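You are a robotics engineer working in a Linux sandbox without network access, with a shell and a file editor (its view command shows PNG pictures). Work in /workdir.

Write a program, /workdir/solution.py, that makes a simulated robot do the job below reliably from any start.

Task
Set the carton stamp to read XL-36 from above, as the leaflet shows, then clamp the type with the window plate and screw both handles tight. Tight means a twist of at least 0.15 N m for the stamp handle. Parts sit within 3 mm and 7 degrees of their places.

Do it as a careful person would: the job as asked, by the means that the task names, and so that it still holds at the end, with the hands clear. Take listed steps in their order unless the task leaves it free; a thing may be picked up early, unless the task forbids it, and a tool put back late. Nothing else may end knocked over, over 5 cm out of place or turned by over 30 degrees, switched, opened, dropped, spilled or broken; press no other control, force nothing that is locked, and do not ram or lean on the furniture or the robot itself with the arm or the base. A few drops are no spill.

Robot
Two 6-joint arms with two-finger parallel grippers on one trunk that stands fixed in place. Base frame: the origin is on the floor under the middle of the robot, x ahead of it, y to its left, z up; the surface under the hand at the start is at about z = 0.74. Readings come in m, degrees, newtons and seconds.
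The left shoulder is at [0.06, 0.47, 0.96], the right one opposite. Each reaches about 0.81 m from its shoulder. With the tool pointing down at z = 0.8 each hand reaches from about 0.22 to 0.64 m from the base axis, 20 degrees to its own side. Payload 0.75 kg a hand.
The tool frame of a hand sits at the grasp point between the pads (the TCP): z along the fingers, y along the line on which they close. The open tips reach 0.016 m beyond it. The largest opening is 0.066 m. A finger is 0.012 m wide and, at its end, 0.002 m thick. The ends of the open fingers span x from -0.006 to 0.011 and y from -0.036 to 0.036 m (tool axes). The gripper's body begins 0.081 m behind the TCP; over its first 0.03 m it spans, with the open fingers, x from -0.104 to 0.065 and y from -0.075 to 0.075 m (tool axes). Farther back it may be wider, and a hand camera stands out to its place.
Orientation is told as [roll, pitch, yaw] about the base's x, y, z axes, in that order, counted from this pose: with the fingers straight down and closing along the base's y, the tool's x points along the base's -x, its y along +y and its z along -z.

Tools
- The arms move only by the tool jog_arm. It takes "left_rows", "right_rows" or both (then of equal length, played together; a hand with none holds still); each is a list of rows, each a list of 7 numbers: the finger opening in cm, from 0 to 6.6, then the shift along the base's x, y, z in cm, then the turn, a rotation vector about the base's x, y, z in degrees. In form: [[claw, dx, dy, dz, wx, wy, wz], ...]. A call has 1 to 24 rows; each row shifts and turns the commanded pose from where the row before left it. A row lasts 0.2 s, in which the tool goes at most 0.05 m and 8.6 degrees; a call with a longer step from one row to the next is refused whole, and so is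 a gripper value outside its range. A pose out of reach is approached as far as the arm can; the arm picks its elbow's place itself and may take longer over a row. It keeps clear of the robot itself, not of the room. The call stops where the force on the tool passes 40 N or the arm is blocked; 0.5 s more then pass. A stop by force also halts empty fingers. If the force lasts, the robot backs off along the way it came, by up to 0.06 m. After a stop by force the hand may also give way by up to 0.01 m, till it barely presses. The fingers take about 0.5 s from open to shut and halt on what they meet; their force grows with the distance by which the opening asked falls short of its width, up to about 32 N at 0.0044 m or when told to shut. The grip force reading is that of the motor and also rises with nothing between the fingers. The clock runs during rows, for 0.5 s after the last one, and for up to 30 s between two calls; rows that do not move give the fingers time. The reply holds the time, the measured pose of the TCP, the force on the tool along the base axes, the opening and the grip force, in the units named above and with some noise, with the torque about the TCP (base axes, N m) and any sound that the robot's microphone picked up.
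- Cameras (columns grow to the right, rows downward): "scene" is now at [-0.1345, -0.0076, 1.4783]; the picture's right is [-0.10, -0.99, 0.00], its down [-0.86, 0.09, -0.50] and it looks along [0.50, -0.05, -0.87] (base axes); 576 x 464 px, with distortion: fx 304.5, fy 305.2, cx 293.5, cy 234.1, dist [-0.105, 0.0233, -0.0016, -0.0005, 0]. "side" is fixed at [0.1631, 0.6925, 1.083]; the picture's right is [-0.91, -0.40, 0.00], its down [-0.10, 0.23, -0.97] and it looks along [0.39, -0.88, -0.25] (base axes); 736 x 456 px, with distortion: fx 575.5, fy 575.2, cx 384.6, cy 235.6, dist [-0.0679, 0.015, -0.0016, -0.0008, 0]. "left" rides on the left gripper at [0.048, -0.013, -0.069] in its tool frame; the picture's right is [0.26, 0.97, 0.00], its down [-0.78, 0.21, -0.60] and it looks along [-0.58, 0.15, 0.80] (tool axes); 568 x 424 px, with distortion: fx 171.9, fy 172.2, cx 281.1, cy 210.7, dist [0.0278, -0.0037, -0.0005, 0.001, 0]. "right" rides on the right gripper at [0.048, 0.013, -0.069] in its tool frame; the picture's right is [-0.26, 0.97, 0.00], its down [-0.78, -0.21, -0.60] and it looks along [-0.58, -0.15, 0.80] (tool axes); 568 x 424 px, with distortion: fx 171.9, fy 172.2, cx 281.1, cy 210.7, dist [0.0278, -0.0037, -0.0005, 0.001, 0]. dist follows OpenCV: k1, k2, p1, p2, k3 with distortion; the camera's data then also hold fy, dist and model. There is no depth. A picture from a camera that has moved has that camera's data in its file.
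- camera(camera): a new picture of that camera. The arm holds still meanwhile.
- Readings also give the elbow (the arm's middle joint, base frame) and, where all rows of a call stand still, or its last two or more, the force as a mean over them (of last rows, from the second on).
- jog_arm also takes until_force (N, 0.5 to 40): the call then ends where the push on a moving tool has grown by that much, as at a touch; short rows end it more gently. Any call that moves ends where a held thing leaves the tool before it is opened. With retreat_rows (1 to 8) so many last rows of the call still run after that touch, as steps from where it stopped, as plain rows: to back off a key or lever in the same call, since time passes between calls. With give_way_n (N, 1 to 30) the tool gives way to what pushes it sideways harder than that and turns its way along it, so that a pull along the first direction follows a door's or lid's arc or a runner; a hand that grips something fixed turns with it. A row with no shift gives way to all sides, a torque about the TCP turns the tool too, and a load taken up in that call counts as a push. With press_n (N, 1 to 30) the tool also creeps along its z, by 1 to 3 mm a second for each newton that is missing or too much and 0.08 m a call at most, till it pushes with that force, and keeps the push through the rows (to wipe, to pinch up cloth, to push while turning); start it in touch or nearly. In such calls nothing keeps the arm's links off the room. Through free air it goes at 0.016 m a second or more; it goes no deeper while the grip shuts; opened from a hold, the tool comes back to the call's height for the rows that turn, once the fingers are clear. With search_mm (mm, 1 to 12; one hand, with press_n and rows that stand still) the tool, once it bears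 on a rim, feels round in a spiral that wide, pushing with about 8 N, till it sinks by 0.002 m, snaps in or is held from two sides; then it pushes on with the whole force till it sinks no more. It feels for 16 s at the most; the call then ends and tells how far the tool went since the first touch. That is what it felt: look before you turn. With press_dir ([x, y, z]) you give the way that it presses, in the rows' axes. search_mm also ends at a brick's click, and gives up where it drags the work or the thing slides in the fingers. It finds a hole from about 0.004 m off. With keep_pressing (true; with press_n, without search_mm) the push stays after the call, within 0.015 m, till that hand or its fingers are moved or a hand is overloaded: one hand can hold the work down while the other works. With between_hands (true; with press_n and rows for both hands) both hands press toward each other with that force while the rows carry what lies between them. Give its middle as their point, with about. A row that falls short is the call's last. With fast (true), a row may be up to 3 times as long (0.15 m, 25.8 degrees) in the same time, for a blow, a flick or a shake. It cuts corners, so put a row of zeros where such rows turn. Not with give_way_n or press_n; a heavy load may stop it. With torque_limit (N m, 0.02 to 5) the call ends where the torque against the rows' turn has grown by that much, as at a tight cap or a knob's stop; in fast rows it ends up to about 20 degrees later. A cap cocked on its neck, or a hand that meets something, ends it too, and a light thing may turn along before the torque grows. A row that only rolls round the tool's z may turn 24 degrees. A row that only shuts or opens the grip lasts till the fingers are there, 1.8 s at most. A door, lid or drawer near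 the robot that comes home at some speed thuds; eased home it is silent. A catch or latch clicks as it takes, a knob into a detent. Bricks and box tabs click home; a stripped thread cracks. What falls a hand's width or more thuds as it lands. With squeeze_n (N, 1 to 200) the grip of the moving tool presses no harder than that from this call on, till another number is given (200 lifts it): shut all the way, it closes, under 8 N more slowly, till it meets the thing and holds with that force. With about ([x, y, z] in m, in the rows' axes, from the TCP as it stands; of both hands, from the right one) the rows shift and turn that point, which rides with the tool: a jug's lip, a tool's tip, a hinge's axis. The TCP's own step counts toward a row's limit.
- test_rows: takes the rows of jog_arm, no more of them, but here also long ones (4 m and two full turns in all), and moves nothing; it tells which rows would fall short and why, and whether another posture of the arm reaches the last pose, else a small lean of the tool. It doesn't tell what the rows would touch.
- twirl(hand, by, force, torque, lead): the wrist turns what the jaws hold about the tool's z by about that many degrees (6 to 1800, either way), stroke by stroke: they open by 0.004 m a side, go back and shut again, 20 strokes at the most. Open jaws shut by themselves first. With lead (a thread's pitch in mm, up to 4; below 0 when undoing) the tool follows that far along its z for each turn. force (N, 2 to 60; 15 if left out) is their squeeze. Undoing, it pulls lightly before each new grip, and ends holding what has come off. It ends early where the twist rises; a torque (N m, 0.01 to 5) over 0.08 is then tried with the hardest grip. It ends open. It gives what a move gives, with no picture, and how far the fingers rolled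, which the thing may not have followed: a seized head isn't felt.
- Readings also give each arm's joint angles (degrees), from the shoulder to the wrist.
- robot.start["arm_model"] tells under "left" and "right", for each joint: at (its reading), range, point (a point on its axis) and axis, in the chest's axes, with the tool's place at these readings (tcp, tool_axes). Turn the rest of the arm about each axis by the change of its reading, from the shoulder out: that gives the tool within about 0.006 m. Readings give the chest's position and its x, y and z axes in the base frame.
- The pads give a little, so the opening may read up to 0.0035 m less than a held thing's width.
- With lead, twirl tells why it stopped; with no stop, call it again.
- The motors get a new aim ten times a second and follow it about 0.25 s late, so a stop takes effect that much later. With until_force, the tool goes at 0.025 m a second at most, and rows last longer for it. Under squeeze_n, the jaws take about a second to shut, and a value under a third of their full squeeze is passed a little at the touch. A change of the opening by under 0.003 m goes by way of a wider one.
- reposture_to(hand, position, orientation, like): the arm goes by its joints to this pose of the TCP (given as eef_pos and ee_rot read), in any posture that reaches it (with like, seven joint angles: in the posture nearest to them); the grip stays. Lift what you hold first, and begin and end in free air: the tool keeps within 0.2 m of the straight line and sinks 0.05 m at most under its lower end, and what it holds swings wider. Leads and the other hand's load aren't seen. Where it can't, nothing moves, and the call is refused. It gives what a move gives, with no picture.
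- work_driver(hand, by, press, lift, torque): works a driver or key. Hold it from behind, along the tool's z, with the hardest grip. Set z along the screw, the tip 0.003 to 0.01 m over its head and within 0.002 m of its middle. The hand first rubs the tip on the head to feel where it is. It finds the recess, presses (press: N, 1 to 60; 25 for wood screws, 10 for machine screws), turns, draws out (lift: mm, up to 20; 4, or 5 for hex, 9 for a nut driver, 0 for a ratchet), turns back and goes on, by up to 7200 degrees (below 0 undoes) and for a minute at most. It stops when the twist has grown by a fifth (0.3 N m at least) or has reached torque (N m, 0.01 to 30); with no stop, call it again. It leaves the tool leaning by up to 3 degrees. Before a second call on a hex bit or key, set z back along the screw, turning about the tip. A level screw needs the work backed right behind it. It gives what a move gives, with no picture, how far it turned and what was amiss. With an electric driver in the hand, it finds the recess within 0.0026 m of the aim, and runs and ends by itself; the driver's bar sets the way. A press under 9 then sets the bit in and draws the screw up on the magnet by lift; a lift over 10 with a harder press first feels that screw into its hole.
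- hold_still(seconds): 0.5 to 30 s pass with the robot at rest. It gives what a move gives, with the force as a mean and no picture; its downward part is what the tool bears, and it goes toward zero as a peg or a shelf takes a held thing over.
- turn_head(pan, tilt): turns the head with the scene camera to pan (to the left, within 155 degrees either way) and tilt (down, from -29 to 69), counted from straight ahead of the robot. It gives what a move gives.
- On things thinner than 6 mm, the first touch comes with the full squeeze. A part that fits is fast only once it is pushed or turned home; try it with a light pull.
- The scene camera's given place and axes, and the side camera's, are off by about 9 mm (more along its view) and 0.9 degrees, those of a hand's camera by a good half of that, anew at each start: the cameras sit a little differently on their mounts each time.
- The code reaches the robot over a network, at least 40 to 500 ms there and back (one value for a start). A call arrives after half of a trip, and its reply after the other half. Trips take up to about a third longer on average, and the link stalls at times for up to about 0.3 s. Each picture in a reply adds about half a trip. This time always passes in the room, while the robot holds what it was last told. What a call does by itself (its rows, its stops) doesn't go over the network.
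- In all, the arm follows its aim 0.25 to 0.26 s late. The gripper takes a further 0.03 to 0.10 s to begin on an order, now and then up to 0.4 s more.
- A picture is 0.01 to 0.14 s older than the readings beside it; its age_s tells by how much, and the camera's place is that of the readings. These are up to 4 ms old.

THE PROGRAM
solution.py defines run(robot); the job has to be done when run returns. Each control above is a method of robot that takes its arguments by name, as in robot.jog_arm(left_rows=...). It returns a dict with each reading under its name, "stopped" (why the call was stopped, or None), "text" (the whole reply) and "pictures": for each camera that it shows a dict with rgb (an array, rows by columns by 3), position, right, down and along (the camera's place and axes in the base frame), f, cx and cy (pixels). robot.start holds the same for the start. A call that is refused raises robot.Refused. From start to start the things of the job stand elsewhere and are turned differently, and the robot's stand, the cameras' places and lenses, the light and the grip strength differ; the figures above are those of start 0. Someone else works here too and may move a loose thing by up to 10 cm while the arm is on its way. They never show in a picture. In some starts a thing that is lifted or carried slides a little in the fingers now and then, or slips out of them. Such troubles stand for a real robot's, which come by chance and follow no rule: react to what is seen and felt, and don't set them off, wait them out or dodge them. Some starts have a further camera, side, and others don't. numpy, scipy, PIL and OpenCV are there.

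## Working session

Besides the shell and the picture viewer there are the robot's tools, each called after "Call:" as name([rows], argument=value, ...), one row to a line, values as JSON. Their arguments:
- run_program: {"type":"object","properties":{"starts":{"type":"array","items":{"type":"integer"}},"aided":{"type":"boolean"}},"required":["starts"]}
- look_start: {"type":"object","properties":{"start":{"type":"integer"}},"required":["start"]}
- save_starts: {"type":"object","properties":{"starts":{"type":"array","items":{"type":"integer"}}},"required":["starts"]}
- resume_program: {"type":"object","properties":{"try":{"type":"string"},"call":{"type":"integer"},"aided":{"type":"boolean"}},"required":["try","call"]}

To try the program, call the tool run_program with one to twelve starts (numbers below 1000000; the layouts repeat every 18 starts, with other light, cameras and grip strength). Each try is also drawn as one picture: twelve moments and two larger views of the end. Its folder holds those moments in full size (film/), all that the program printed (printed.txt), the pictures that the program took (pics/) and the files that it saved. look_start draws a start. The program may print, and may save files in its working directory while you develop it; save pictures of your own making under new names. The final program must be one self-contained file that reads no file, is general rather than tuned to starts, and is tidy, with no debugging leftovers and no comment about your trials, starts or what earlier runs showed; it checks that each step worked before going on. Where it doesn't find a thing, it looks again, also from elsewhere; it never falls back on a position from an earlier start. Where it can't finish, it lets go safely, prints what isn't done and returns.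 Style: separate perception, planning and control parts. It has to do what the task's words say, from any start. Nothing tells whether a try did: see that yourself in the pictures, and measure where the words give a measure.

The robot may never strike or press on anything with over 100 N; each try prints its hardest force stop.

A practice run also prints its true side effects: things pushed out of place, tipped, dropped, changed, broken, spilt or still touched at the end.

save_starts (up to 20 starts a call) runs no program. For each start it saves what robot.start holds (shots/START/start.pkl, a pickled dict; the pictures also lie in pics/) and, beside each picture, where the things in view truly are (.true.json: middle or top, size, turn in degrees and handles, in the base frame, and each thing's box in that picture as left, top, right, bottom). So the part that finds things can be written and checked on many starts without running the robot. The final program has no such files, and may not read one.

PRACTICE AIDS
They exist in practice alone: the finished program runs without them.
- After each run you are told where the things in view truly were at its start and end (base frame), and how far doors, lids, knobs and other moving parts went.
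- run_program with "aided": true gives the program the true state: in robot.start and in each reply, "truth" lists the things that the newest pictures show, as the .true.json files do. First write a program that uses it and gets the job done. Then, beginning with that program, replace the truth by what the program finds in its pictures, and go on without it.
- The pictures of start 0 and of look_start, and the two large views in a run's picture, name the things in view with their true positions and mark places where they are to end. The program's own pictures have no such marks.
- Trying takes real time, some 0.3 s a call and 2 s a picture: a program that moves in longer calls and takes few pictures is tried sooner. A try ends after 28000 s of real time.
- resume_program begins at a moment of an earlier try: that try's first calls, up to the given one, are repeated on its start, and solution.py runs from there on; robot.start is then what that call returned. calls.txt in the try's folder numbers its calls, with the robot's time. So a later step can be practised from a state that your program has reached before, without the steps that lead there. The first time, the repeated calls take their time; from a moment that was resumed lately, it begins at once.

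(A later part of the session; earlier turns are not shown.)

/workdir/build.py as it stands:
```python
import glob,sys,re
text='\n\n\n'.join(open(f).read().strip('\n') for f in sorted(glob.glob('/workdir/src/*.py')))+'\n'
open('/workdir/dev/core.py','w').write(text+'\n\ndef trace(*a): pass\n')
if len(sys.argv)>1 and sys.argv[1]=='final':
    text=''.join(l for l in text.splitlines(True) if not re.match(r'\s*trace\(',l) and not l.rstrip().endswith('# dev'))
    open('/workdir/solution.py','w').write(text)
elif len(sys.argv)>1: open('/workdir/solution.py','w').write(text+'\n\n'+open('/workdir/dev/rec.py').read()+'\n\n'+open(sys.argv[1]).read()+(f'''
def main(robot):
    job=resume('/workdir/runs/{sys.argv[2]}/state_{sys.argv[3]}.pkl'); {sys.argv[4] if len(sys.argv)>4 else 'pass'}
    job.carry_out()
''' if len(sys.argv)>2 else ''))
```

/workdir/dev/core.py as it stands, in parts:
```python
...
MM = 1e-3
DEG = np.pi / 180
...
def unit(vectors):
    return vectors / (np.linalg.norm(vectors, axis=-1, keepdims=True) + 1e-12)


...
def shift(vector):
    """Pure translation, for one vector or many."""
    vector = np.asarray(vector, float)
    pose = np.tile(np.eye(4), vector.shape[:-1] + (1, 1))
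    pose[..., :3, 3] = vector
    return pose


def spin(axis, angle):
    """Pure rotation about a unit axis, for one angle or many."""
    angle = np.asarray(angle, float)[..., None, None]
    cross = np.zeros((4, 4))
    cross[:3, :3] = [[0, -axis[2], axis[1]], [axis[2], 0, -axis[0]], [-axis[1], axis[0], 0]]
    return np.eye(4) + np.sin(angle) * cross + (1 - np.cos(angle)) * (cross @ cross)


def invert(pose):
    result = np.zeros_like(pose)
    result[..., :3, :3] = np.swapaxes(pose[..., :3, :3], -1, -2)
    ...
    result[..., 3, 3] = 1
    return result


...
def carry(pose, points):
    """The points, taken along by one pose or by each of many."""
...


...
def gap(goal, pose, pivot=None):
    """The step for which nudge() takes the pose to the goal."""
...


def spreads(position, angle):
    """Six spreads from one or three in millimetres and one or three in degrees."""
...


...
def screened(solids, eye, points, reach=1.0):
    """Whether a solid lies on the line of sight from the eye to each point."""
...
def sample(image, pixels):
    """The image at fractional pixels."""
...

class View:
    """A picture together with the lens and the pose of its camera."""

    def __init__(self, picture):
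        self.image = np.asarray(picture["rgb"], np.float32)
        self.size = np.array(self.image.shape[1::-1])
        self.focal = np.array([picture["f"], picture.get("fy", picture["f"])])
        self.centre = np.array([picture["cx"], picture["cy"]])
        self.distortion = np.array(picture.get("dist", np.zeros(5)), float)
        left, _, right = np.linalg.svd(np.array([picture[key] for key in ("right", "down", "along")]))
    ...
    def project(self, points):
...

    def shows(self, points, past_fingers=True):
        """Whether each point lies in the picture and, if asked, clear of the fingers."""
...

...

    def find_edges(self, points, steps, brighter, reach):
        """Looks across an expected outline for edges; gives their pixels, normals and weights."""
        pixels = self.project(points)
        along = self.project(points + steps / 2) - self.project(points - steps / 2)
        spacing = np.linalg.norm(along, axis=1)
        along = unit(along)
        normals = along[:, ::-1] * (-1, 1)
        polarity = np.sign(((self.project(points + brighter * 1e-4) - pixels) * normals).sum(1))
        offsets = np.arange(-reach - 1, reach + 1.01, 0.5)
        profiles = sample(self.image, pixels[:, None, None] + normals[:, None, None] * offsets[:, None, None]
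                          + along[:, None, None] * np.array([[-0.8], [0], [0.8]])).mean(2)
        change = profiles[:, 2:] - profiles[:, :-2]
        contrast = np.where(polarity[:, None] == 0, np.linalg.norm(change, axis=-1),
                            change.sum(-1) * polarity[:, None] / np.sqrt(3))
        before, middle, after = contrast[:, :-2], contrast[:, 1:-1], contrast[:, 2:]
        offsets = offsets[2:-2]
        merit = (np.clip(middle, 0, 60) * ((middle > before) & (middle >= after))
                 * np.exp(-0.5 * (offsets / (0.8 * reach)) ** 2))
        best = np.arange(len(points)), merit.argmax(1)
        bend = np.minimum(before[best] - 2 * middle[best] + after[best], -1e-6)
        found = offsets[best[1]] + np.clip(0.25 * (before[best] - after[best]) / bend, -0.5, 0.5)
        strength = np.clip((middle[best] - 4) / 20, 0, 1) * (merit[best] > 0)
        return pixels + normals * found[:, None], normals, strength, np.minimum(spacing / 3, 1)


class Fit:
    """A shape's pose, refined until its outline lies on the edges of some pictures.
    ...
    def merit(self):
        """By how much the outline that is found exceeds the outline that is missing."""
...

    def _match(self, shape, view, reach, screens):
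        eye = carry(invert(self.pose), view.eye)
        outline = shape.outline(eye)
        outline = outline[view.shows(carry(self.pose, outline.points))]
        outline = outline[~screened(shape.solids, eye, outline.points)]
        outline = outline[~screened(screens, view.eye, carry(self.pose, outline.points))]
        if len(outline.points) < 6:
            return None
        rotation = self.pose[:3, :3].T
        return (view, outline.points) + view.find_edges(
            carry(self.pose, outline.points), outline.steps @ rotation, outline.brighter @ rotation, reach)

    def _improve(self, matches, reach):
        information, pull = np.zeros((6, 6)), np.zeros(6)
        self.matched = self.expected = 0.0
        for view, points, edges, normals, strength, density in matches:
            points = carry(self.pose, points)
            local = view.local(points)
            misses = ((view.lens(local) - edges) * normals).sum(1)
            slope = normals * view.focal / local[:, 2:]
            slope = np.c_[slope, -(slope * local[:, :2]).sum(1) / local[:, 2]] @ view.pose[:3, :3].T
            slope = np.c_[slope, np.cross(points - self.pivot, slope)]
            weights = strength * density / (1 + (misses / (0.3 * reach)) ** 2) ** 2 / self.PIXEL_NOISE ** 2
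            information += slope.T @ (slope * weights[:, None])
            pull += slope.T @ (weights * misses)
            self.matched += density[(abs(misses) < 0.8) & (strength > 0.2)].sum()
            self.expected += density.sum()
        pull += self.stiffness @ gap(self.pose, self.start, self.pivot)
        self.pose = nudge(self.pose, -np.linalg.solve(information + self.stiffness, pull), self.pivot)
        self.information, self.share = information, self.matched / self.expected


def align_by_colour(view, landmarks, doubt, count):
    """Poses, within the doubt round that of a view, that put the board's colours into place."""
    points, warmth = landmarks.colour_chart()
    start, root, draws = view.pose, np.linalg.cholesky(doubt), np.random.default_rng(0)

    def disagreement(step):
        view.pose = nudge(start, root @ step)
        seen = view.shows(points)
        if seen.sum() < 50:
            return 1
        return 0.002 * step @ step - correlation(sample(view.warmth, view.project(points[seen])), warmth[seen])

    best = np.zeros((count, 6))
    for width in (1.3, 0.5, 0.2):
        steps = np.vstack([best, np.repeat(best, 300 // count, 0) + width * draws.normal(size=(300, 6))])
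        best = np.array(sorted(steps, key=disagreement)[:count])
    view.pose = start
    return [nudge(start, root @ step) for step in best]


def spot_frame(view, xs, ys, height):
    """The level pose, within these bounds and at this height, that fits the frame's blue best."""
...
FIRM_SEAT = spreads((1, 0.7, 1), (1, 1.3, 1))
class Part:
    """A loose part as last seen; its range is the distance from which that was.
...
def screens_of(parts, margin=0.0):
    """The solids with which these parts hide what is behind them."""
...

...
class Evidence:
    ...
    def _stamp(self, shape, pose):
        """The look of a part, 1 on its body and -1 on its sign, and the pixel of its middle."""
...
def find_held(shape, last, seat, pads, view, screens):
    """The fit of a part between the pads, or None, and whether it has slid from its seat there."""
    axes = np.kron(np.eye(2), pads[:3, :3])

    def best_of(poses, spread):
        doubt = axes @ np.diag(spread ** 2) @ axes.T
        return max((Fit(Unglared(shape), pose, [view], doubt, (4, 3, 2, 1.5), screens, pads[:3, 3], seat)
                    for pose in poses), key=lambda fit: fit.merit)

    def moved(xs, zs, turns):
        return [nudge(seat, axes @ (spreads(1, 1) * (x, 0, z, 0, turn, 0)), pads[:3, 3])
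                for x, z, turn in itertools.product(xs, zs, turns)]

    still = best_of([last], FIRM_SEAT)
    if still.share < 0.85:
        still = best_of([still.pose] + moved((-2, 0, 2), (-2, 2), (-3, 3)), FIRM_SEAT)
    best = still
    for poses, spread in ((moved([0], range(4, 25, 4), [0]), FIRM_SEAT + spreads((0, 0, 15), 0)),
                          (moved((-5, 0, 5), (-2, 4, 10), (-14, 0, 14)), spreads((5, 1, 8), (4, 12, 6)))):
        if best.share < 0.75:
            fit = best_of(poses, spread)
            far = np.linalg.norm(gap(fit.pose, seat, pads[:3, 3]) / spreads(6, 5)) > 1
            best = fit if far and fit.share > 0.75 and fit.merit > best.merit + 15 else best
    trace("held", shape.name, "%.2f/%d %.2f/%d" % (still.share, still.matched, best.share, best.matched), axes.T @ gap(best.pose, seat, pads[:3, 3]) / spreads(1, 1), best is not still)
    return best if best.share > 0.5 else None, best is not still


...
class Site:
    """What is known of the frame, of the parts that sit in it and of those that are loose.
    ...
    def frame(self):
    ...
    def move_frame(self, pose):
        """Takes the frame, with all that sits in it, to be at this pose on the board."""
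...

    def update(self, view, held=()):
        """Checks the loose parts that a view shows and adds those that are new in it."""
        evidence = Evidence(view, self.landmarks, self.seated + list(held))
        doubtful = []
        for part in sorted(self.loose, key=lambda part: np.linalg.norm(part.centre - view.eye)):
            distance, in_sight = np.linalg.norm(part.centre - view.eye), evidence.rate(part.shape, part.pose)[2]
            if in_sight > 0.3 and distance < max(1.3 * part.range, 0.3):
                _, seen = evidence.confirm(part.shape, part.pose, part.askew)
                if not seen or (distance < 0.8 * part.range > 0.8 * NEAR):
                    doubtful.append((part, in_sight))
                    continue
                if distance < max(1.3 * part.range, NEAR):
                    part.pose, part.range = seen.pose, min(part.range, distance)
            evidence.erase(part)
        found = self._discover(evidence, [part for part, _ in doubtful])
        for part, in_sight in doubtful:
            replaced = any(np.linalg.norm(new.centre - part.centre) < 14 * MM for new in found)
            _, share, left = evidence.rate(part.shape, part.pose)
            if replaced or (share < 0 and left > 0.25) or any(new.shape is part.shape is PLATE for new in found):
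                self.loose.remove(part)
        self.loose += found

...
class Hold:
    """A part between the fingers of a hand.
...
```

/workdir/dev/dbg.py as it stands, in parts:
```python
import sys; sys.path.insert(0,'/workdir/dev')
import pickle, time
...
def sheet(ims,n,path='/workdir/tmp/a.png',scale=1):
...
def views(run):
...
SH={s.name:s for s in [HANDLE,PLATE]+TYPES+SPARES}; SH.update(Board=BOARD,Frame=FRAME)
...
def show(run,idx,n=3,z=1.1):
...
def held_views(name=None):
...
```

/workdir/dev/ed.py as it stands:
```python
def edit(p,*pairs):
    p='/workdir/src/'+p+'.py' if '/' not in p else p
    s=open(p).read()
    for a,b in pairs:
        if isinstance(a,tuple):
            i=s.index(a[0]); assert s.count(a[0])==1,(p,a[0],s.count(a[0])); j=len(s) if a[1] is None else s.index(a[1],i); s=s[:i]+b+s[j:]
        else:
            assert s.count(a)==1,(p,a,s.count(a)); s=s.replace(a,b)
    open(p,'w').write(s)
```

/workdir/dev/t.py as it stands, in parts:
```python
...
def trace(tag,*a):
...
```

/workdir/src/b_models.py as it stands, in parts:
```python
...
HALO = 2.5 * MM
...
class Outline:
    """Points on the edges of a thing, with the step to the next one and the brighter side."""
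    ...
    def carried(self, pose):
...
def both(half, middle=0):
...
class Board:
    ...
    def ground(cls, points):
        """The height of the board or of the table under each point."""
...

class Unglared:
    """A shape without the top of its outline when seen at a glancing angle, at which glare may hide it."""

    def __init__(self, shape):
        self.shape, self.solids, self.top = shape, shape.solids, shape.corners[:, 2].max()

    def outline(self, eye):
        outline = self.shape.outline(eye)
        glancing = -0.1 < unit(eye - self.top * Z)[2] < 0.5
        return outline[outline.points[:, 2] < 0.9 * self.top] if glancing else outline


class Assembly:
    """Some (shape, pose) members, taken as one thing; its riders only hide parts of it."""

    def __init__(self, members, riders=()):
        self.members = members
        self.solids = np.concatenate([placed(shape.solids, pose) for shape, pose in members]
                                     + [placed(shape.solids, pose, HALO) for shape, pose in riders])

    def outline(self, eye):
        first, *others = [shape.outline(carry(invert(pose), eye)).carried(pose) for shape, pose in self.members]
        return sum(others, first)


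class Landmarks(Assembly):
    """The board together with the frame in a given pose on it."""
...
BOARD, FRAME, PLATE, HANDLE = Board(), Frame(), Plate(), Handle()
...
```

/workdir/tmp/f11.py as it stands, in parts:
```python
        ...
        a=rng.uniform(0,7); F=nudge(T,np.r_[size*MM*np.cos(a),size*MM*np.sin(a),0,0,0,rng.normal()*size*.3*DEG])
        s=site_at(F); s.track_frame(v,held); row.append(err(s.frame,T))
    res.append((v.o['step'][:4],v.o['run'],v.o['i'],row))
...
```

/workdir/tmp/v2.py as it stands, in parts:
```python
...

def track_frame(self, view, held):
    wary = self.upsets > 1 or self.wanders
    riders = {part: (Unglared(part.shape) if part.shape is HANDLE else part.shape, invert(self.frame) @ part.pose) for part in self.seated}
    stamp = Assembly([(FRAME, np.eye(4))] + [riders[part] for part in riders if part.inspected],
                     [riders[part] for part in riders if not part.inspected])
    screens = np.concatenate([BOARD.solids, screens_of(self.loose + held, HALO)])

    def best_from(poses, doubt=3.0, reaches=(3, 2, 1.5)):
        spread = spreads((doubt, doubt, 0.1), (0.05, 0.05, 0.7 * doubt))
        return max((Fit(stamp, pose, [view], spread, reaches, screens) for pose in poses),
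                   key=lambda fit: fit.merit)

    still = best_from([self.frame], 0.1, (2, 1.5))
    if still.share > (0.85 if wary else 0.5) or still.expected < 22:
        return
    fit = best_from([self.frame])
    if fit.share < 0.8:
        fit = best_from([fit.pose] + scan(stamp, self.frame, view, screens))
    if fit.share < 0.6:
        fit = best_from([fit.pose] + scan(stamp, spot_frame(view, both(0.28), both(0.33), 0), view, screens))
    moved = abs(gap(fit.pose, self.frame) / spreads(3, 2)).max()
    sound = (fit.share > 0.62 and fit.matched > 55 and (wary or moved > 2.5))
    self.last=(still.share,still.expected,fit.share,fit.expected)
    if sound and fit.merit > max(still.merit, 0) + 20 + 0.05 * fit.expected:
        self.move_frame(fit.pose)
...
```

```bash
cd /workdir; sed -e "s/s=site_at(F); s.track_frame(v,held); row.append(err(s.frame,T))/s=site_at(F); s.last=None; s.track_frame(v,held); row.append(err(s.frame,T)); (size==12 and row[-1]>2.5 and s.last) and print(v.o['step'][:4],v.o['run'][4:],v.o['i'],'%.2f %d %.2f %d'%s.last,'%.1f'%row[-1],end=' | ')/" tmp/f11.py > tmp/f12.py; export OMP_NUM_THREADS=1 OPENBLAS_NUM_THREADS=1; (python tmp/f12.py v2 1 3 > tmp/o1.txt & python tmp/f11.py v2 0 3 > tmp/o0.txt; wait); cat tmp/o1.txt tmp/o0.txt
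```

```text
fitt start11 57 0.16 885 0.58 830 13.3 | sett start4 22 0.29 30 0.70 31 13.9 | sett start5 14 0.06 46 0.81 42 14.6 | fitt start5 67 0.11 497 0.60 621 18.6 | sett start6 1 0.00 83 1.00 61 2.6 | layi start9 46 0.34 34 0.80 35 14.0 | scre start193 69 0.12 887 0.57 916 16.4 | scre start193 77 0.14 906 0.56 912 12.1 | scre start193 86 0.16 858 0.58 898 12.4 | scre start193 103 0.23 832 0.60 856 15.9 | fitt start194 51 0.14 668 0.47 596 13.0 | fitt start195 53 0.49 24 0.59 13 12.1 | fitt start195 63 0.30 58 0.86 76 3.8 | scre start195 71 0.11 630 0.48 603 14.8 | scre start195 80 0.13 739 0.49 621 14.9 | sett start197 119 0.10 934 0.53 893 12.8 | scre start197 105 0.06 392 0.49 359 13.6 | scre start198 64 0.14 684 0.61 555 17.2 | scre start200 80 0.05 363 0.62 417 12.4 | scre start200 93 0.10 345 0.51 403 20.0 | scre start201 93 0.23 660 0.56 713 12.5 | layi start205 81 0.32 70 0.68 76 12.5 | fitt start207 53 0.12 602 0.60 568 16.5 | layi start208 53 0.20 76 0.98 51 15.3 | scre start208 85 0.11 536 0.56 638 19.6 | sett start300 19 0.15 39 0.90 35 12.6 | layi start300 45 0.09 52 0.68 77 12.9 | fitt start300 54 0.11 693 0.55 755 12.6 | scre start300 69 0.11 443 0.52 573 13.2 | scre start300 77 0.12 455 0.47 562 15.1 | scre start300 84 0.09 452 0.49 586 12.9 | layi start302 51 0.11 178 0.62 113 12.3 | scre start304 77 0.17 556 0.57 680 12.8 | scre start304 86 0.17 815 0.58 721 13.7 | fitt start305 63 0.11 605 0.43 697 12.4 | sett start306 133 0.21 498 0.59 444 16.0 | fitt start306 66 0.26 23 0.73 19 13.2 | fitt start307 63 0.28 294 0.84 367 3.5 | fitt start310 68 0.13 35 0.93 43 14.3 | sett start311 2 0.25 35 0.88 33 13.8 | fitt start311 56 0.17 53 0.72 44 13.4 | sett start312 32 0.34 66 0.85 72 6.2 | fitt start313 61 0.17 35 0.80 39 15.4 | fitt start313 71 0.20 54 0.87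 60 14.7 | fitt start313 89 0.06 665 0.60 731 12.5 | sett start313 44 0.03 248 0.51 114 12.2 | scre start314 100 0.16 431 0.59 548 12.8 | fitt start317 70 0.35 43 0.93 39 13.0 | sett 97 still: >1.5 2 >2.5 1 >4 0 | | <1.5 0.70 <2.5 0.73 worse 0 | <1.5 0.71 <2.5 0.75 worse 0
layi 21 still: >1.5 0 >2.5 0 >4 0 | | <1.5 0.76 <2.5 0.81 worse 0 | <1.5 0.76 <2.5 0.76 worse 0
fitt 92 still: >1.5 2 >2.5 1 >4 0 | | <1.5 0.71 <2.5 0.74 worse 0 | <1.5 0.67 <2.5 0.72 worse 0
scre 77 still: >1.5 6 >2.5 0 >4 0 | | <1.5 0.68 <2.5 0.74 worse 0 | <1.5 0.70 <2.5 0.77 worse 0
v2 222s [('start6', 1, np.float64(2.6)), ('start200', 76, np.float64(2.2)), ('start307', 63, np.float64(3.2))]
sett 97 still: >1.5 0 >2.5 0 >4 0 | | <1.5 0.00 <2.5 0.00 worse 0 | <1.5 0.71 <2.5 0.75 worse 0
layi 21 still: >1.5 0 >2.5 0 >4 0 | | <1.5 0.00 <2.5 0.00 worse 0 | <1.5 0.76 <2.5 0.76 worse 0
fitt 92 still: >1.5 0 >2.5 0 >4 0 | | <1.5 0.00 <2.5 0.00 worse 0 | <1.5 0.67 <2.5 0.72 worse 0
scre 77 still: >1.5 0 >2.5 0 >4 0 | | <1.5 0.00 <2.5 0.00 worse 0 | <1.5 0.70 <2.5 0.77 worse 0
v2 190s []
```

```bash
cd /workdir; sed -e 's/sound = (fit.share > 0.62 and fit.matched > 55 and (wary or moved > 2.5))/sound = fit.matched > 40 + 0.37 * fit.expected and (wary or moved > 2.5)/' -e 's/max(still.merit, 0) + 20/still.merit + 20/' -e 's/if fit.share < 0.6:/if fit.share < 0.45:/' -e 's/if fit.share < 0.8:/if fit.share < 0.7:/' -e 's/(0.85 if wary else 0.5)/(0.85 if wary else 0.45)/' tmp/v2.py > tmp/v3.py; export OMP_NUM_THREADS=1 OPENBLAS_NUM_THREADS=1; (python tmp/f12.py v3 1 2 > tmp/o1.txt & python tmp/f11.py v3 0 2 > tmp/o0.txt; wait); cat tmp/o1.txt tmp/o0.txt
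```

```text
layi start12 43 0.39 41 0.81 47 12.9 | sett start4 22 0.29 30 0.70 31 13.9 | fitt start4 52 0.40 32 0.63 29 21.0 | layi start5 60 0.18 36 0.84 35 16.7 | sett start6 1 0.00 83 1.00 61 12.8 | layi start9 46 0.34 34 0.80 35 14.0 | sett start193 4 0.00 55 0.91 69 12.5 | layi start194 42 0.19 35 0.77 37 12.2 | fitt start195 63 0.30 58 0.86 76 15.7 | sett start196 17 0.07 41 0.98 43 12.6 | sett start197 1 0.15 26 1.00 29 12.3 | sett start197 122 0.17 745 0.56 725 2.8 | sett start200 29 0.35 96 0.66 98 15.9 | fitt start200 48 0.07 119 0.13 59 12.9 | layi start205 81 0.32 70 0.68 76 12.5 | sett start300 19 0.15 39 0.90 35 12.6 | layi start300 45 0.09 52 0.68 77 12.9 | scre start300 77 0.12 455 0.52 561 2.9 | scre start300 83 0.09 753 0.50 573 2.8 | scre start300 85 0.13 697 0.50 583 3.0 | layi start302 52 0.20 114 0.59 117 16.7 | sett start304 40 0.16 45 0.89 44 15.0 | fitt start305 59 0.08 699 0.33 762 21.7 | fitt start305 63 0.11 605 0.43 697 12.4 | fitt start306 66 0.26 23 0.73 19 13.2 | scre start307 101 0.13 402 0.53 441 3.4 | sett start308 35 0.03 50 0.87 33 15.2 | layi start310 47 0.30 55 1.00 36 12.6 | fitt start310 68 0.13 35 0.93 43 14.3 | sett start311 2 0.25 35 0.88 33 13.8 | layi start311 51 0.22 45 0.79 40 15.4 | sett start312 17 0.07 116 0.74 116 10.2 | sett start312 46 0.36 26 0.81 31 15.1 | sett start313 32 0.13 92 0.89 67 15.1 | fitt start313 61 0.17 35 0.80 39 15.4 | fitt start313 71 0.20 54 0.87 60 14.7 | sett start313 44 0.03 248 0.51 114 12.2 | fitt start313 72 0.24 88 0.71 89 13.1 | fitt start314 78 0.14 51 0.69 26 12.4 | sett 138 still: >1.5 2 >2.5 0 >4 0 | | <1.5 0.64 <2.5 0.69 worse 0 | <1.5 0.67 <2.5 0.70 worse 0
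layi 36 still: >1.5 0 >2.5 0 >4 0 | | <1.5 0.72 <2.5 0.75 worse 0 | <1.5 0.72 <2.5 0.72 worse 0
fitt 136 still: >1.5 4 >2.5 0 >4 0 | | <1.5 0.73 <2.5 0.79 worse 0 | <1.5 0.72 <2.5 0.77 worse 0
scre 110 still: >1.5 11 >2.5 2 >4 0 | | <1.5 0.88 <2.5 0.96 worse 0 | <1.5 0.85 <2.5 0.96 worse 0
v3 268s [('start200', 76, np.float64(2.2)), ('start300', 85, np.float64(3.0)), ('start307', 101, np.float64(3.5))]
sett 138 still: >1.5 0 >2.5 0 >4 0 | | <1.5 0.00 <2.5 0.00 worse 0 | <1.5 0.67 <2.5 0.70 worse 0
layi 36 still: >1.5 0 >2.5 0 >4 0 | | <1.5 0.00 <2.5 0.00 worse 0 | <1.5 0.72 <2.5 0.72 worse 0
fitt 136 still: >1.5 0 >2.5 0 >4 0 | | <1.5 0.00 <2.5 0.00 worse 0 | <1.5 0.71 <2.5 0.76 worse 0
scre 110 still: >1.5 0 >2.5 0 >4 0 | | <1.5 0.00 <2.5 0.00 worse 0 | <1.5 0.85 <2.5 0.96 worse 0
v3 239s []
```

```bash
cd /workdir; cat > tmp/e.py <<'EOF'
import sys; sys.path.insert(0,'/workdir/dev')
from ed import edit
edit('c_vision',
('class View:\n','''def contrast_of(changes, polarity):
    """The strength of colour changes across edges; signed where the brighter side is known."""
    return np.where(polarity == 0, np.linalg.norm(changes, axis=-1), changes.sum(-1) * polarity / np.sqrt(3))


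class View:
'''),
(('    def find_edges(','        before, middle, after ='),
'''    def visible(self, shape, pose, screens):
        """The part of a shape's outline that this view shows, in the shape's own frame."""
        eye = carry(invert(pose), self.eye)
        outline = shape.outline(eye)
        outline = outline[self.shows(carry(pose, outline.points))]
        outline = outline[~screened(shape.solids, eye, outline.points)]
        return outline[~screened(screens, self.eye, carry(pose, outline.points))]

    def draw(self, outline):
        """The pixels of an outline, the steps along it, its normals and the side of them that is brighter."""
        points, pixels = outline.points, self.project(outline.points)
        along = self.project(points + outline.steps / 2) - self.project(points - outline.steps / 2)
        normals = unit(along)[:, ::-1] * (-1, 1)
        polarity = np.sign(((self.project(points + outline.brighter * 1e-4) - pixels) * normals).sum(1))
        return pixels, along, normals, polarity

    def find_edges(self, outline, reach):
        """Looks across an expected outline for edges; gives their pixels, normals and weights."""
        pixels, along, normals, polarity = self.draw(outline)
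        spacing, offsets = np.linalg.norm(along, axis=1), np.arange(-reach - 1, reach + 1.01, 0.5)
        profiles = sample(self.image, pixels[:, None, None] + normals[:, None, None] * offsets[:, None, None]
                          + unit(along)[:, None, None] * np.array([[-0.8], [0], [0.8]])).mean(2)
        contrast = contrast_of(profiles[:, 2:] - profiles[:, :-2], polarity[:, None])
'''),
('best = np.arange(len(points)), merit.argmax(1)','best = np.arange(len(pixels)), merit.argmax(1)'),
(('        eye = carry(invert(self.pose), view.eye)','    def _improve('),
'''        outline = view.visible(shape, self.pose, screens)
        if len(outline.points) < 6:
            return None
        return (view, outline.points) + view.find_edges(outline.carried(self.pose), reach)

'''),
('def align_by_colour(','''def scan_level(shape, pose, view, screens):
    """The few poses that put an outline on the strongest edges, among slight level shifts and turns of one."""
    outline = view.visible(shape, pose, screens)
    if len(outline.points) < 6:
        return []
    lengths = np.cumsum(np.linalg.norm(outline.steps, axis=1))
    outline = outline[np.searchsorted(lengths, np.linspace(0, lengths[-1], 150))]
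    _, _, normals, polarity = view.draw(outline.carried(pose))
    shifts = shift(np.mgrid[-16:17:2, -16:17:2, 0:1].reshape(3, -1).T * MM)
    poses = (shifts[:, None] @ pose @ spin(Z, np.arange(-5, 6) * 1.5 * DEG)).reshape(-1, 4, 4)
    before, after = (sample(view.image, view.project(carry(poses, outline.points)) + side * normals)
                     for side in both(1.3))
    return list(poses[np.argsort(contrast_of(after - before, polarity).clip(-40, 40).sum(1))[-3:]])


def align_by_colour('''))
edit('d_parts',
(('    def track_frame(','    def update('),
'''    def _stamp(self):
        """The frame with what sits in it, as one thing; parts that are in doubt only hide some of it."""
        def members(inspected):
            return [(Unglared(HANDLE) if part.shape is HANDLE else part.shape, invert(self.frame) @ part.pose)
                    for part in self.seated if part.inspected == inspected]

        return Assembly([(FRAME, np.eye(4))] + members(True), members(False))

    def track_frame(self, view, held):
        """Follows the frame where a view shows that it has moved; slight moves count if there is cause."""
        wary, stamp = self.upsets > 1 or self.wanders, self._stamp()
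        screens = np.concatenate([BOARD.solids, screens_of(self.loose + held, HALO)])

        def best_from(poses, doubt=3.0, reaches=(3, 2, 1.5)):
            spread = spreads((doubt, doubt, 0.1), (0.05, 0.05, 0.7 * doubt))
            return max((Fit(stamp, pose, [view], spread, reaches, screens) for pose in poses),
                       key=lambda fit: fit.merit)

        still = best_from([self.frame], 0.1, (2, 1.5))
        if still.share > (0.85 if wary else 0.45) or still.expected < 22:
            return
        fit = best_from([self.frame])
        if fit.share < 0.7:
            fit = best_from([fit.pose] + scan_level(stamp, self.frame, view, screens))
        if fit.share < 0.45:
            fit = best_from([fit.pose] + scan_level(stamp, spot_frame(view, both(0.28), both(0.33), 0), view, screens))
        trace("frame", "%.2f/%d %.2f/%d" % (still.share, still.matched, fit.share, fit.matched), gap(fit.pose, self.frame)[[0, 1, 5]] / (MM, MM, DEG))
        far = abs(gap(fit.pose, self.frame) / spreads(7.5, 5)).max() > 1
        sound = fit.matched > 40 + 0.37 * fit.expected and fit.merit > still.merit + 20 + 0.05 * fit.expected
        if sound and (wary or far):
            self.move_frame(fit.pose)

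'''))
EOF
python tmp/e.py; python build.py dev/t.py; export OMP_NUM_THREADS=1 OPENBLAS_NUM_THREADS=1; python tmp/f11.py now 1 4
cat > tmp/h9.py <<'EOF'
import sys,collections; sys.path.insert(0,'/workdir/dev')
from dbg import *
np.set_printoptions(precision=1)
class Thin(Unglared):
    def __init__(s,shape,g): super().__init__(shape); s.g=g; s.solids=shape.solids*np.array([1/g,1/g,1,1])
    def outline(s,eye):
        o=super().outline(eye); return Outline(o.points*(s.g,s.g,1),o.steps,o.brighter)
rows=[]
for v in held_views('handle'):
    if not v.o['first']: continue
    n,p=v.d['held']; s=SH[n]; c=carry(p,s.centre)
    tool=v.pose@invert(v.d['mount']); seat=tool@invert(v.d['tool'])@p; pads=tool@shift(Hold.PADS); axes=np.kron(np.eye(2),pads[:3,:3])
    site=Site(np.eye(4)); site.landmarks=Landmarks(v.d['frame']); scr=site.screens([Part(SH[a],b) for a,b in v.d['seated']])
    def fit(g,sp,zs=(0,)):
        return max((Fit(Thin(s,g),shift(z*MM*pads[:3,2])@seat,[v],axes@np.diag(sp**2)@axes.T,(4,3,2,1.5),scr,pads[:3,3],seat) for z in zs),key=lambda f:f.merit)
    true=pads[:3,:3].T@(v.o['true']-c)/MM
    F=[fit(g,FIRM_SEAT) for g in (1,.975,.95)]; G=[fit(g,FIRM_SEAT+spreads((0,0,15),0),(0,4,8)) for g in (1,.975,.95)]
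    e=lambda f:pads[:3,:3].T@(carry(f.pose,s.centre)-v.o['true'])/MM
    rows.append([f.share for f in F]+[np.linalg.norm(e(f)) for f in F]+[np.linalg.norm(e(max(F,key=lambda f:f.merit)))]+[e(f)[2] for f in G])
    if F[0].share<.8 or abs(true[2])>3: print(v.o['run'][4:],v.o['i'],true,'still',*['%.2f'%f.share for f in F],'err',*[e(f) for f in F],'| free',*['%.2f %.1f'%(f.share,e(f)[2]) for f in G])
A=np.array(rows); print(len(A),(A.mean(0)*(np.arange(10)<3)*100+A.mean(0)*(np.arange(10)>=3)),A[:,7:].std(0))
EOF
python tmp/h9.py
```

```text
sett 73 still: >1.5 1 >2.5 0 >4 0 | | <1.5 0.66 <2.5 0.70 worse 0 | <1.5 0.66 <2.5 0.70 worse 0
layi 20 still: >1.5 0 >2.5 0 >4 0 | | <1.5 0.80 <2.5 0.85 worse 0 | <1.5 0.80 <2.5 0.80 worse 0
fitt 74 still: >1.5 2 >2.5 0 >4 0 | | <1.5 0.69 <2.5 0.77 worse 0 | <1.5 0.68 <2.5 0.74 worse 0
scre 54 still: >1.5 8 >2.5 2 >4 0 | | <1.5 0.80 <2.5 0.94 worse 0 | <1.5 0.80 <2.5 0.94 worse 0
now 152s [('start300', 85, np.float64(3.0)), ('start307', 101, np.float64(3.5))]
start5 60 [ 0.9 -0.4  1.7] still 0.74 0.87 0.83 err [-0.7  0.6 -1.5] [-0.4  0.7 -1.4] [-0.3  1.  -1.5] | free 0.86 2.5 0.91 1.3 0.83 -0.5
start5 71 [-1.1  0.6 -0.8] still 0.80 0.75 0.95 err [0.3 0.3 0.5] [ 0.2 -0.1  0.8] [ 0.5 -0.3  0.6] | free 0.79 -0.0 0.81 0.5 0.91 -0.3
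start5 97 [ 0.4  0.6 -0.8] still 0.50 0.56 0.63 err [-0.2 -0.5  1.3] [-0.3 -0.   1.1] [ 0.  -0.3  0.9] | free 0.64 3.3 0.59 1.8 0.66 0.6
start7 57 [ 0.1 -1.7  0. ] still 0.76 0.81 0.96 err [-0.   0.  -0.3] [ 0.2 -0.2 -0.4] [ 0.5 -0.3  0. ] | free 0.76 -1.5 0.81 -3.4 0.86 -5.4
start4 48 [ 0.4  0.1 -0. ] still 0.78 0.73 0.82 err [-0.6  0.4  0.4] [-0.2  0.3  0.3] [0.  0.1 0.3] | free 0.75 2.1 0.78 0.8 0.85 0.3
start5 67 [1.1 0.3 1.4] still 0.75 0.91 0.81 err [-1.   0.6 -1. ] [-0.7  0.5 -0.8] [-0.5  0.5 -1.1] | free 0.91 3.7 0.93 1.6 0.83 -0.3
start194 55 [-1.2  0.1 -1.5] still 0.77 0.75 0.83 err [-0.4 -0.2  1. ] [-0.2 -0.5  1. ] [ 0.1 -0.6  1.2] | free 0.83 -2.6 0.86 -4.0 0.86 -5.7
start195 52 [0.7 0.1 4.2] still 0.59 0.77 0.76 err [-0.4  0.5 -3.5] [-0.2  0.7 -3.2] [ 0.1  0.6 -3.5] | free 0.93 4.1 0.81 2.2 0.83 0.1
start200 56 [1.  0.4 5.9] still 0.80 0.91 0.78 err [ 0.6  0.3 -5.1] [ 0.9  0.3 -5. ] [ 1.1  0.4 -5.4] | free 0.88 0.9 0.89 -1.0 0.82 3.4
start300 60 [-0.5 -1.1  0.5] still 0.76 0.77 0.77 err [ 0.4  0.8 -0.4] [ 0.3  1.2 -1. ] [ 0.9  1.3 -2.2] | free 0.85 -0.2 0.77 -1.1 0.77 -2.8
start302 62 [ 1.7 -0.6 -0.5] still 0.41 0.40 0.36 err [ 0.5 -0.3  0.7] [-0.6 -0.7  0.3] [ 0.7 -0.3  0.9] | free 0.34 6.5 0.36 -5.3 0.41 6.1
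start302 80 [-0.2  0.9  3.3] still 0.79 0.72 0.66 err [-1.   0.1 -3.8] [-0.4 -0.2 -4.7] [-0.2  0.2 -4.8] | free 0.76 -4.1 0.81 -5.4 0.85 -7.0
start309 56 [ 0.8 -0.   4.2] still 0.83 0.97 0.95 err [ 0.8  0.5 -3.6] [ 1.1  0.4 -3.7] [ 1.3  0.3 -3.6] | free 0.97 2.4 1.00 0.4 0.98 -1.2
start313 60 [-0.2  0.6  1.2] still 0.68 0.72 0.89 err [-0.2  0.2 -0.9] [ 0.1 -0.  -0.9] [ 0.2 -0.3 -0.8] | free 0.69 0.6 0.77 1.4 0.91 0.1
start313 70 [-0.3  0.3  0.4] still 0.72 0.94 0.95 err [0.5 0.4 0.2] [ 0.6 -0.   0.3] [ 1.  -0.   0.1] | free 0.94 5.6 0.95 3.2 0.95 1.1
start313 92 [ 2.8  0.8 -0.6] still 0.35 0.48 0.34 err [-2.8 -1.   0.6] [-2.2 -0.5  1.8] [-2.2 -0.7  0.7] | free 0.44 4.6 0.44 3.4 0.33 2.6
start313 112 [-1.4  0.6  4.1] still 0.73 0.80 0.89 err [ 0.  -0.1 -3.8] [ 0.4 -0.1 -3.6] [ 0.8 -0.1 -3.6] | free 0.79 0.9 0.91 0.2 0.93 -0.9
start313 127 [-0.1  0.7 -0.3] still 0.77 0.86 0.88 err [-1.  -0.7  0.2] [-0.6 -0.7  0.2] [-0.3 -0.9  0.2] | free 0.76 -0.2 0.86 -0.0 0.88 -0.8
start313 162 [0.8 0.4 3.3] still 0.85 0.98 0.86 err [ 0.2 -0.2 -2.7] [ 0.5 -0.2 -2.5] [ 0.7 -0.2 -3. ] | free 0.94 1.9 0.98 0.9 0.92 -1.0
start314 82 [-1.1 -0.1 -0.4] still 0.75 0.76 0.76 err [-0.2  0.6  0.3] [0.2 0.4 0.2] [ 0.6  0.2 -0.6] | free 0.76 -0.1 0.73 -0.1 0.75 -0.9
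start317 79 [0.3 0.8 0.1] still 0.77 0.91 0.92 err [-0.  -0.6  0.4] [ 0.2 -0.8  0.7] [ 0.6 -0.6  0.3] | free 0.90 2.6 0.97 1.7 0.90 -0.3
113 [87.2 88.7 85.7  0.9  1.1  1.3  1.1  1.2 -0.4 -1.6] [2.  2.2 2.4]
```

```bash
cd /workdir; cat > tmp/e.py <<'EOF'
import sys; sys.path.insert(0,'/workdir/dev')
from ed import edit
edit('b_models',
(('class Unglared:','class Assembly:'),
'''class Unglared:
    """A shape without the top of its outline when seen at a glancing angle, at which glare may hide it.

    With a girth under 1 it is slimmer, as a blurred picture shows it against a bright ground.
    """

    def __init__(self, shape, girth=1.0):
        self.shape, self.solids, self.top, self.girth = shape, shape.solids, shape.corners[:, 2].max(), girth

    def outline(self, eye):
        outline = self.shape.outline(eye).carried(np.diag([self.girth, self.girth, 1, 1]))
        glancing = -0.1 < unit(eye - self.top * Z)[2] < 0.5
        return outline[outline.points[:, 2] < 0.9 * self.top] if glancing else outline


'''))
edit('d_parts',
(('    def best_of(poses, spread):','    def moved('),
'''    def best_of(poses, spread, girths=(1,)):
        doubt = axes @ np.diag(spread ** 2) @ axes.T
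        return max((Fit(Unglared(shape, girth), pose, [view], doubt, (4, 3, 2, 1.5), screens, pads[:3, 3], seat)
                    for pose in poses for girth in girths), key=lambda fit: fit.merit)

'''),
('''        still = best_of([still.pose] + moved((-2, 0, 2), (-2, 2), (-3, 3)), FIRM_SEAT)
''','''        still = best_of([still.pose] + moved((-2, 0, 2), (-2, 2), (-3, 3)), FIRM_SEAT,
                        (1, 0.975, 0.95) if shape is HANDLE else (1,))
'''))
EOF
python tmp/e.py; python build.py dev/t.py; cat > tmp/h10.py <<'EOF'
import sys,collections; sys.path.insert(0,'/workdir/dev')
from dbg import *
np.set_printoptions(precision=1)
E=[]
for v in held_views('handle'):
    if not v.o['first']: continue
    n,p=v.d['held']; s=SH[n]; c=carry(p,s.centre)
    tool=v.pose@invert(v.d['mount']); seat=tool@invert(v.d['tool'])@p; pads=tool@shift(Hold.PADS)
    site=Site(np.eye(4)); site.landmarks=Landmarks(v.d['frame']); scr=site.screens([Part(SH[a],b) for a,b in v.d['seated']])
    f,slid=find_held(s,p,seat,pads,v,scr); true=pads[:3,:3].T@(v.o['true']-c)/MM
    e=pads[:3,:3].T@(carry(f.pose,s.centre)-v.o['true'])/MM if f else None
    if slid or f is None or np.linalg.norm(e)>2.5: print(v.o['run'][4:],v.o['i'],true,slid,f and '%.2f'%f.share,e)
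    else: E.append(e)
print(len(E),np.mean(E,0),np.std(E,0))
EOF
python tmp/h10.py; python -c "
import sys; sys.path.insert(0,'dev')
from dbg import *
show('032_start312/',[8,9],2,1.1)
import shutil; shutil.copy('tmp/a.png','tmp/b.png')
V=views('032_start311/')[1]; print(len(V)); show('032_start311/',[len(V)-3,len(V)-1],2,1.1)
sheet([cv2.imread('tmp/b.png'),cv2.imread('tmp/a.png')],1)"
```

```text
start195 52 [0.7 0.1 4.2] False 0.78 [-0.2  0.7 -3.2]
start200 56 [1.  0.4 5.9] False 0.93 [ 0.9  0.3 -5. ]
start302 80 [-0.2  0.9  3.3] False 0.94 [-0.6  0.2 -4.9]
start309 56 [ 0.8 -0.   4.2] False 0.98 [ 1.1  0.4 -3.6]
start313 112 [-1.4  0.6  4.1] False 0.90 [ 0.7 -0.1 -3.6]
108 [ 0.  0. -0.] [0.5 0.4 0.7]
92
```

View /workdir/tmp/a.png

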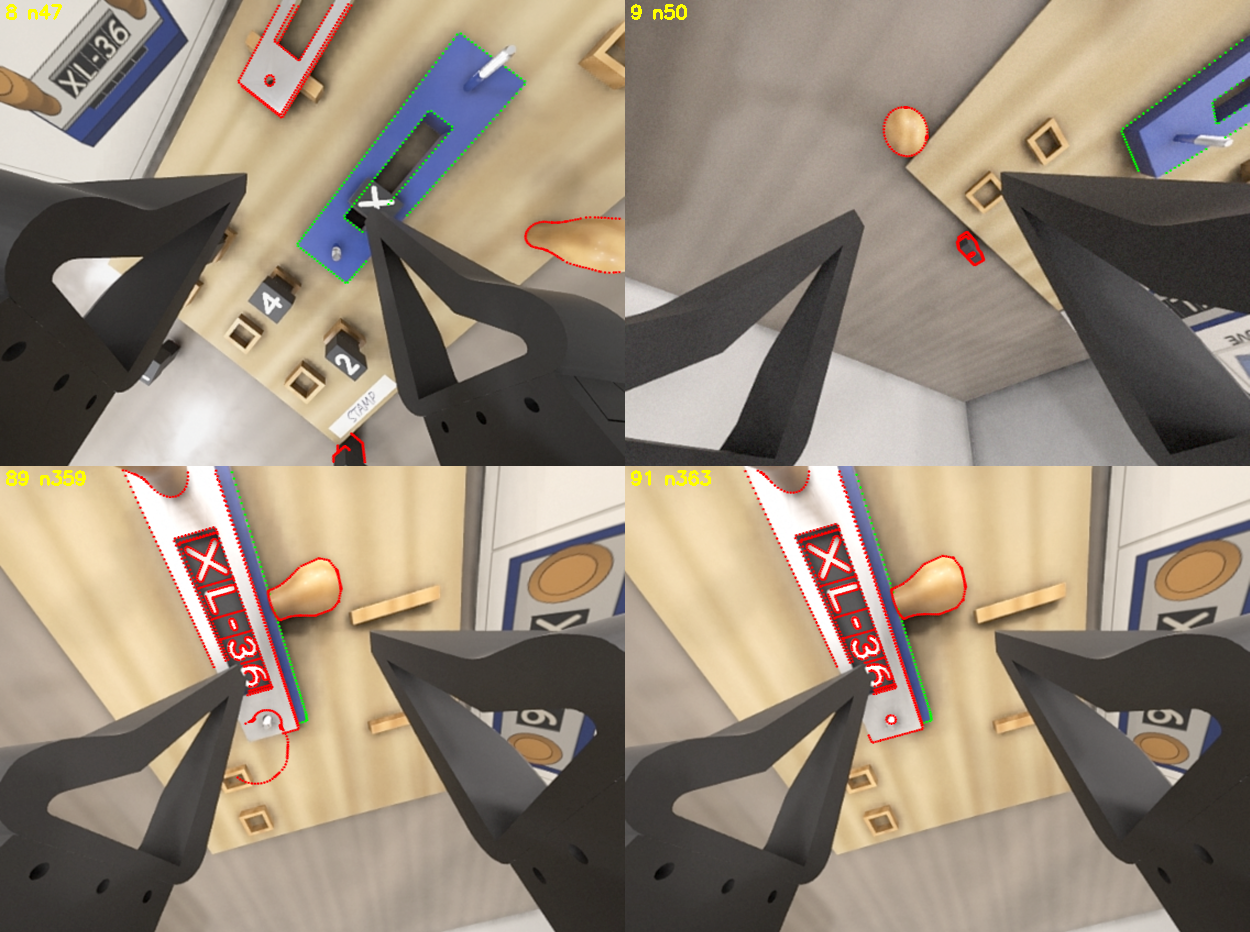

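```bash
cd /workdir; cat > tmp/h11.py <<'EOF'
import sys,collections; sys.path.insert(0,'/workdir/dev')
from dbg import *
np.set_printoptions(precision=1)
E=[]
for v in held_views(sys.argv[1]):
    n,p=v.d['held']; s=SH[n]; tool=v.pose@invert(v.d['mount'])
    if v.o['first']: grasp=invert(v.d['tool'])@p
    seat=tool@grasp; c=carry(v.d['tool']@grasp,s.centre); pads=tool@shift(Hold.PADS)
    site=Site(np.eye(4)); site.landmarks=Landmarks(v.d['frame']); scr=site.screens([Part(SH[a],b) for a,b in v.d['seated']])
    if v.o['run'] in('032_start313',) and v.o['i']>76: continue
    f,slid=find_held(s,seat,seat,pads,v,scr)
    if f is None: continue
    true=pads[:3,:3].T@(v.o['true']-carry(seat,s.centre))/MM; d=pads[:3,:3].T@(carry(f.pose,s.centre)-carry(seat,s.centre))/MM
    sight=pads[:3,:3].T@unit(carry(seat,s.centre)-v.eye); side=unit(Z-sight*sight[2]); lat=d@side/side[2]
    E.append(np.r_[true,lat])
    if lat>2.5 or true[2]>3: print(v.o['run'][4:],v.o['i'],'F' if v.o['first'] else ' ',true,slid,'%.2f'%f.share,d,'slide %.1f'%lat)
E=np.array(E); q=E[:,2]<2.5; print(len(E),E[q].mean(0),E[q].std(0))
EOF
python tmp/h11.py handle
```

```text
start8 56 F [ 1.7 -1.8 -1.3] False 0.95 [ 1.3 -1.5  0.6] slide 3.7
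start8 57   [ 1.2 -2.2 -0.9] False 0.88 [ 1.  -1.7  0.6] slide 3.3
start8 58   [ 0.7 -2.3 -1.2] False 0.93 [ 1.2 -1.6  0.2] slide 3.3
start8 59   [ 1.8 -2.4 -1.3] False 1.00 [ 1.1 -1.6  0.2] slide 3.2
start195 52 F [ 0.9 -0.2  4. ] False 0.78 [0.7 0.5 0.8] slide 2.5
start195 53   [0.8 0.  4.3] False 0.86 [0.8 0.4 0.4] slide 2.2
start200 56 F [1.2 0.2 5.8] False 0.93 [2.1 0.5 0.8] slide 4.9
start200 57   [1.1 0.2 5.4] False 0.84 [1.9 0.6 0.7] slide 4.5
start200 58   [ 2.7 -0.4  4.2] False 0.87 [3.8 0.4 0.9] slide 8.1
start200 59   [ 3.  -0.   4.6] False 1.00 [3.8 0.7 0.8] slide 8.1
start302 62 F [ 1.5 -0.2 -0.7] False 0.55 [ 2.3 -0.9 -0.1] slide 3.5
start302 64   [ 2.7 -0.6 -1.6] False 0.78 [ 2.3 -0.6 -0.1] slide 3.8
start302 80 F [-0.6  0.3  3.5] False 0.94 [-1.2  0.5 -1.4] slide -3.4
start309 56 F [ 0.7 -0.3  4.2] False 0.98 [1.8 0.1 0.5] slide 3.7
start309 57   [ 0.5 -0.6  3.9] False 0.89 [1.4 0.2 0.8] slide 3.4
start309 58   [ 1.  -0.4  3.1] False 0.91 [1.4 0.1 0.7] slide 3.2
start309 59   [0.4 0.3 3.5] False 0.85 [1.4 0.2 0.6] slide 3.2
start309 60   [ 1.3 -0.1  4. ] False 1.00 [1.9 0.3 0.8] slide 4.3
start314 67 F [ 0.8 -0.2  0.8] False 1.00 [1.6 0.2 0.2] slide 2.7
303 [-0.  -0.   0.1  0. ] [0.7 0.6 0.7 1.3]
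```

```bash
cd /workdir; sed -e 's/E.append(np.r_\[true,lat\])/lat=np.linalg.norm((pads[:3,:3].T@(f.pose[:3,3]-seat[:3,3]))[::2])\/MM; E.append(np.r_[true,lat])/' -e 's/if lat>2.5 or/if lat>2 or/' tmp/h11.py > tmp/h12.py; python tmp/h12.py handle; grep -E "held handle|aligned|lowered|foot|handle down|mishap" runs/032_start309/trace.txt | sed -n '/held handle/,$p' | head -24 | cut -c1-110
```

```text
start194 57   [-1.1 -1.  -2.2] False 0.95 [-1.7 -0.3 -0.5] slide 2.1
start195 52 F [ 0.9 -0.2  4. ] False 0.78 [0.7 0.5 0.8] slide 1.1
start195 53   [0.8 0.  4.3] False 0.86 [0.8 0.4 0.4] slide 0.8
start200 56 F [1.2 0.2 5.8] False 0.93 [2.1 0.5 0.8] slide 2.1
start200 57   [1.1 0.2 5.4] False 0.84 [1.9 0.6 0.7] slide 2.0
start200 58   [ 2.7 -0.4  4.2] False 0.87 [3.8 0.4 0.9] slide 4.7
start200 59   [ 3.  -0.   4.6] False 1.00 [3.8 0.7 0.8] slide 4.9
start302 62 F [ 1.5 -0.2 -0.7] False 0.55 [ 2.3 -0.9 -0.1] slide 2.8
start302 63   [ 1.5  0.  -1.3] True 0.98 [ 1.6  0.3 -1.7] slide 7.2
start302 64   [ 2.7 -0.6 -1.6] False 0.78 [ 2.3 -0.6 -0.1] slide 2.9
start302 80 F [-0.6  0.3  3.5] False 0.94 [-1.2  0.5 -1.4] slide 2.0
start309 56 F [ 0.7 -0.3  4.2] False 0.98 [1.8 0.1 0.5] slide 1.9
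start309 57   [ 0.5 -0.6  3.9] False 0.89 [1.4 0.2 0.8] slide 1.6
start309 58   [ 1.  -0.4  3.1] False 0.91 [1.4 0.1 0.7] slide 1.7
start309 59   [0.4 0.3 3.5] False 0.85 [1.4 0.2 0.6] slide 1.6
start309 60   [ 1.3 -0.1  4. ] False 1.00 [1.9 0.3 0.8] slide 2.2
303 [-0.  -0.   0.1  0.7] [0.7 0.6 0.7 0.6]
 254   500 held handle 0.83/31 0.83/31 [ 1.4  0.   0.6 -0.7  0.3  0.3] False
 256   502 held handle 0.89/34 0.89/34 [ 1.4  0.1  0.8 -0.3 -0.   0.1] False
 259   507 aligned [-0.1 -0.2 -0.5 -0.1 -0.3  0.2]
 260   509 lowered [ 3.   3.1  2.   0.5 -0.8  0.1]
 261   509 held handle 0.91/34 0.91/34 [ 1.4  0.1  0.7 -0.1  0.3  0. ] False
 261   509 foot 2.6
 263   512 aligned [-0.1 -0.2 -0.2  0.  -0.3 -0. ]
 264   514 lowered [ 4.4  3.2  2.7  0.6 -0.6  0.3]
 265   514 held handle 0.87/32 0.87/32 [ 1.4  0.1  0.6 -0.4  0.1  0.2] False
 265   514 foot 2.8
 271   523 aligned [-0.6 -0.2 -1.9  0.1  0.1  1.9]
 272   525 lowered [-1.1  0.9 -3.5  0.3 -0.  -0.2]
 273   525 held handle 0.95/35 0.95/35 [ 1.4  0.1  0.7 -0.4  0.3  0.2] False
 273   525 foot -3.5
 274   527 handle down [ 1.2  1.   2.4  0.3 -0.2 -0.3]
 290   554 held handle 1.00/36 1.00/36 [-1.2  0.2  0.6  0.  -0.5 -0. ] False
 306   586 held handle 0.89/34 0.89/34 [ 0.4  0.1  0.3 -0.1  0.6  0.1] False
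 308   588 held handle 0.88/33 0.88/33 [ 0.5  0.1  0.4  0.   0.4 -0. ] False
 309   589 aligned [-0.4  0.1 -0.7 -0.1 -0.2  0. ]
 310   592 lowered [-0.7  0.2 -6.   0.1 -0.  -0. ]
 311   592 held handle 0.76/28 0.76/28 [ 0.5  0.1  0.4  0.3  0.2 -0.1] False
 311   592 foot -6.1
 312   594 handle down [ 0.4  0.1 -0.6 -0.1 -0.3  0.2]
 316   597 step screwing the left handle down
```

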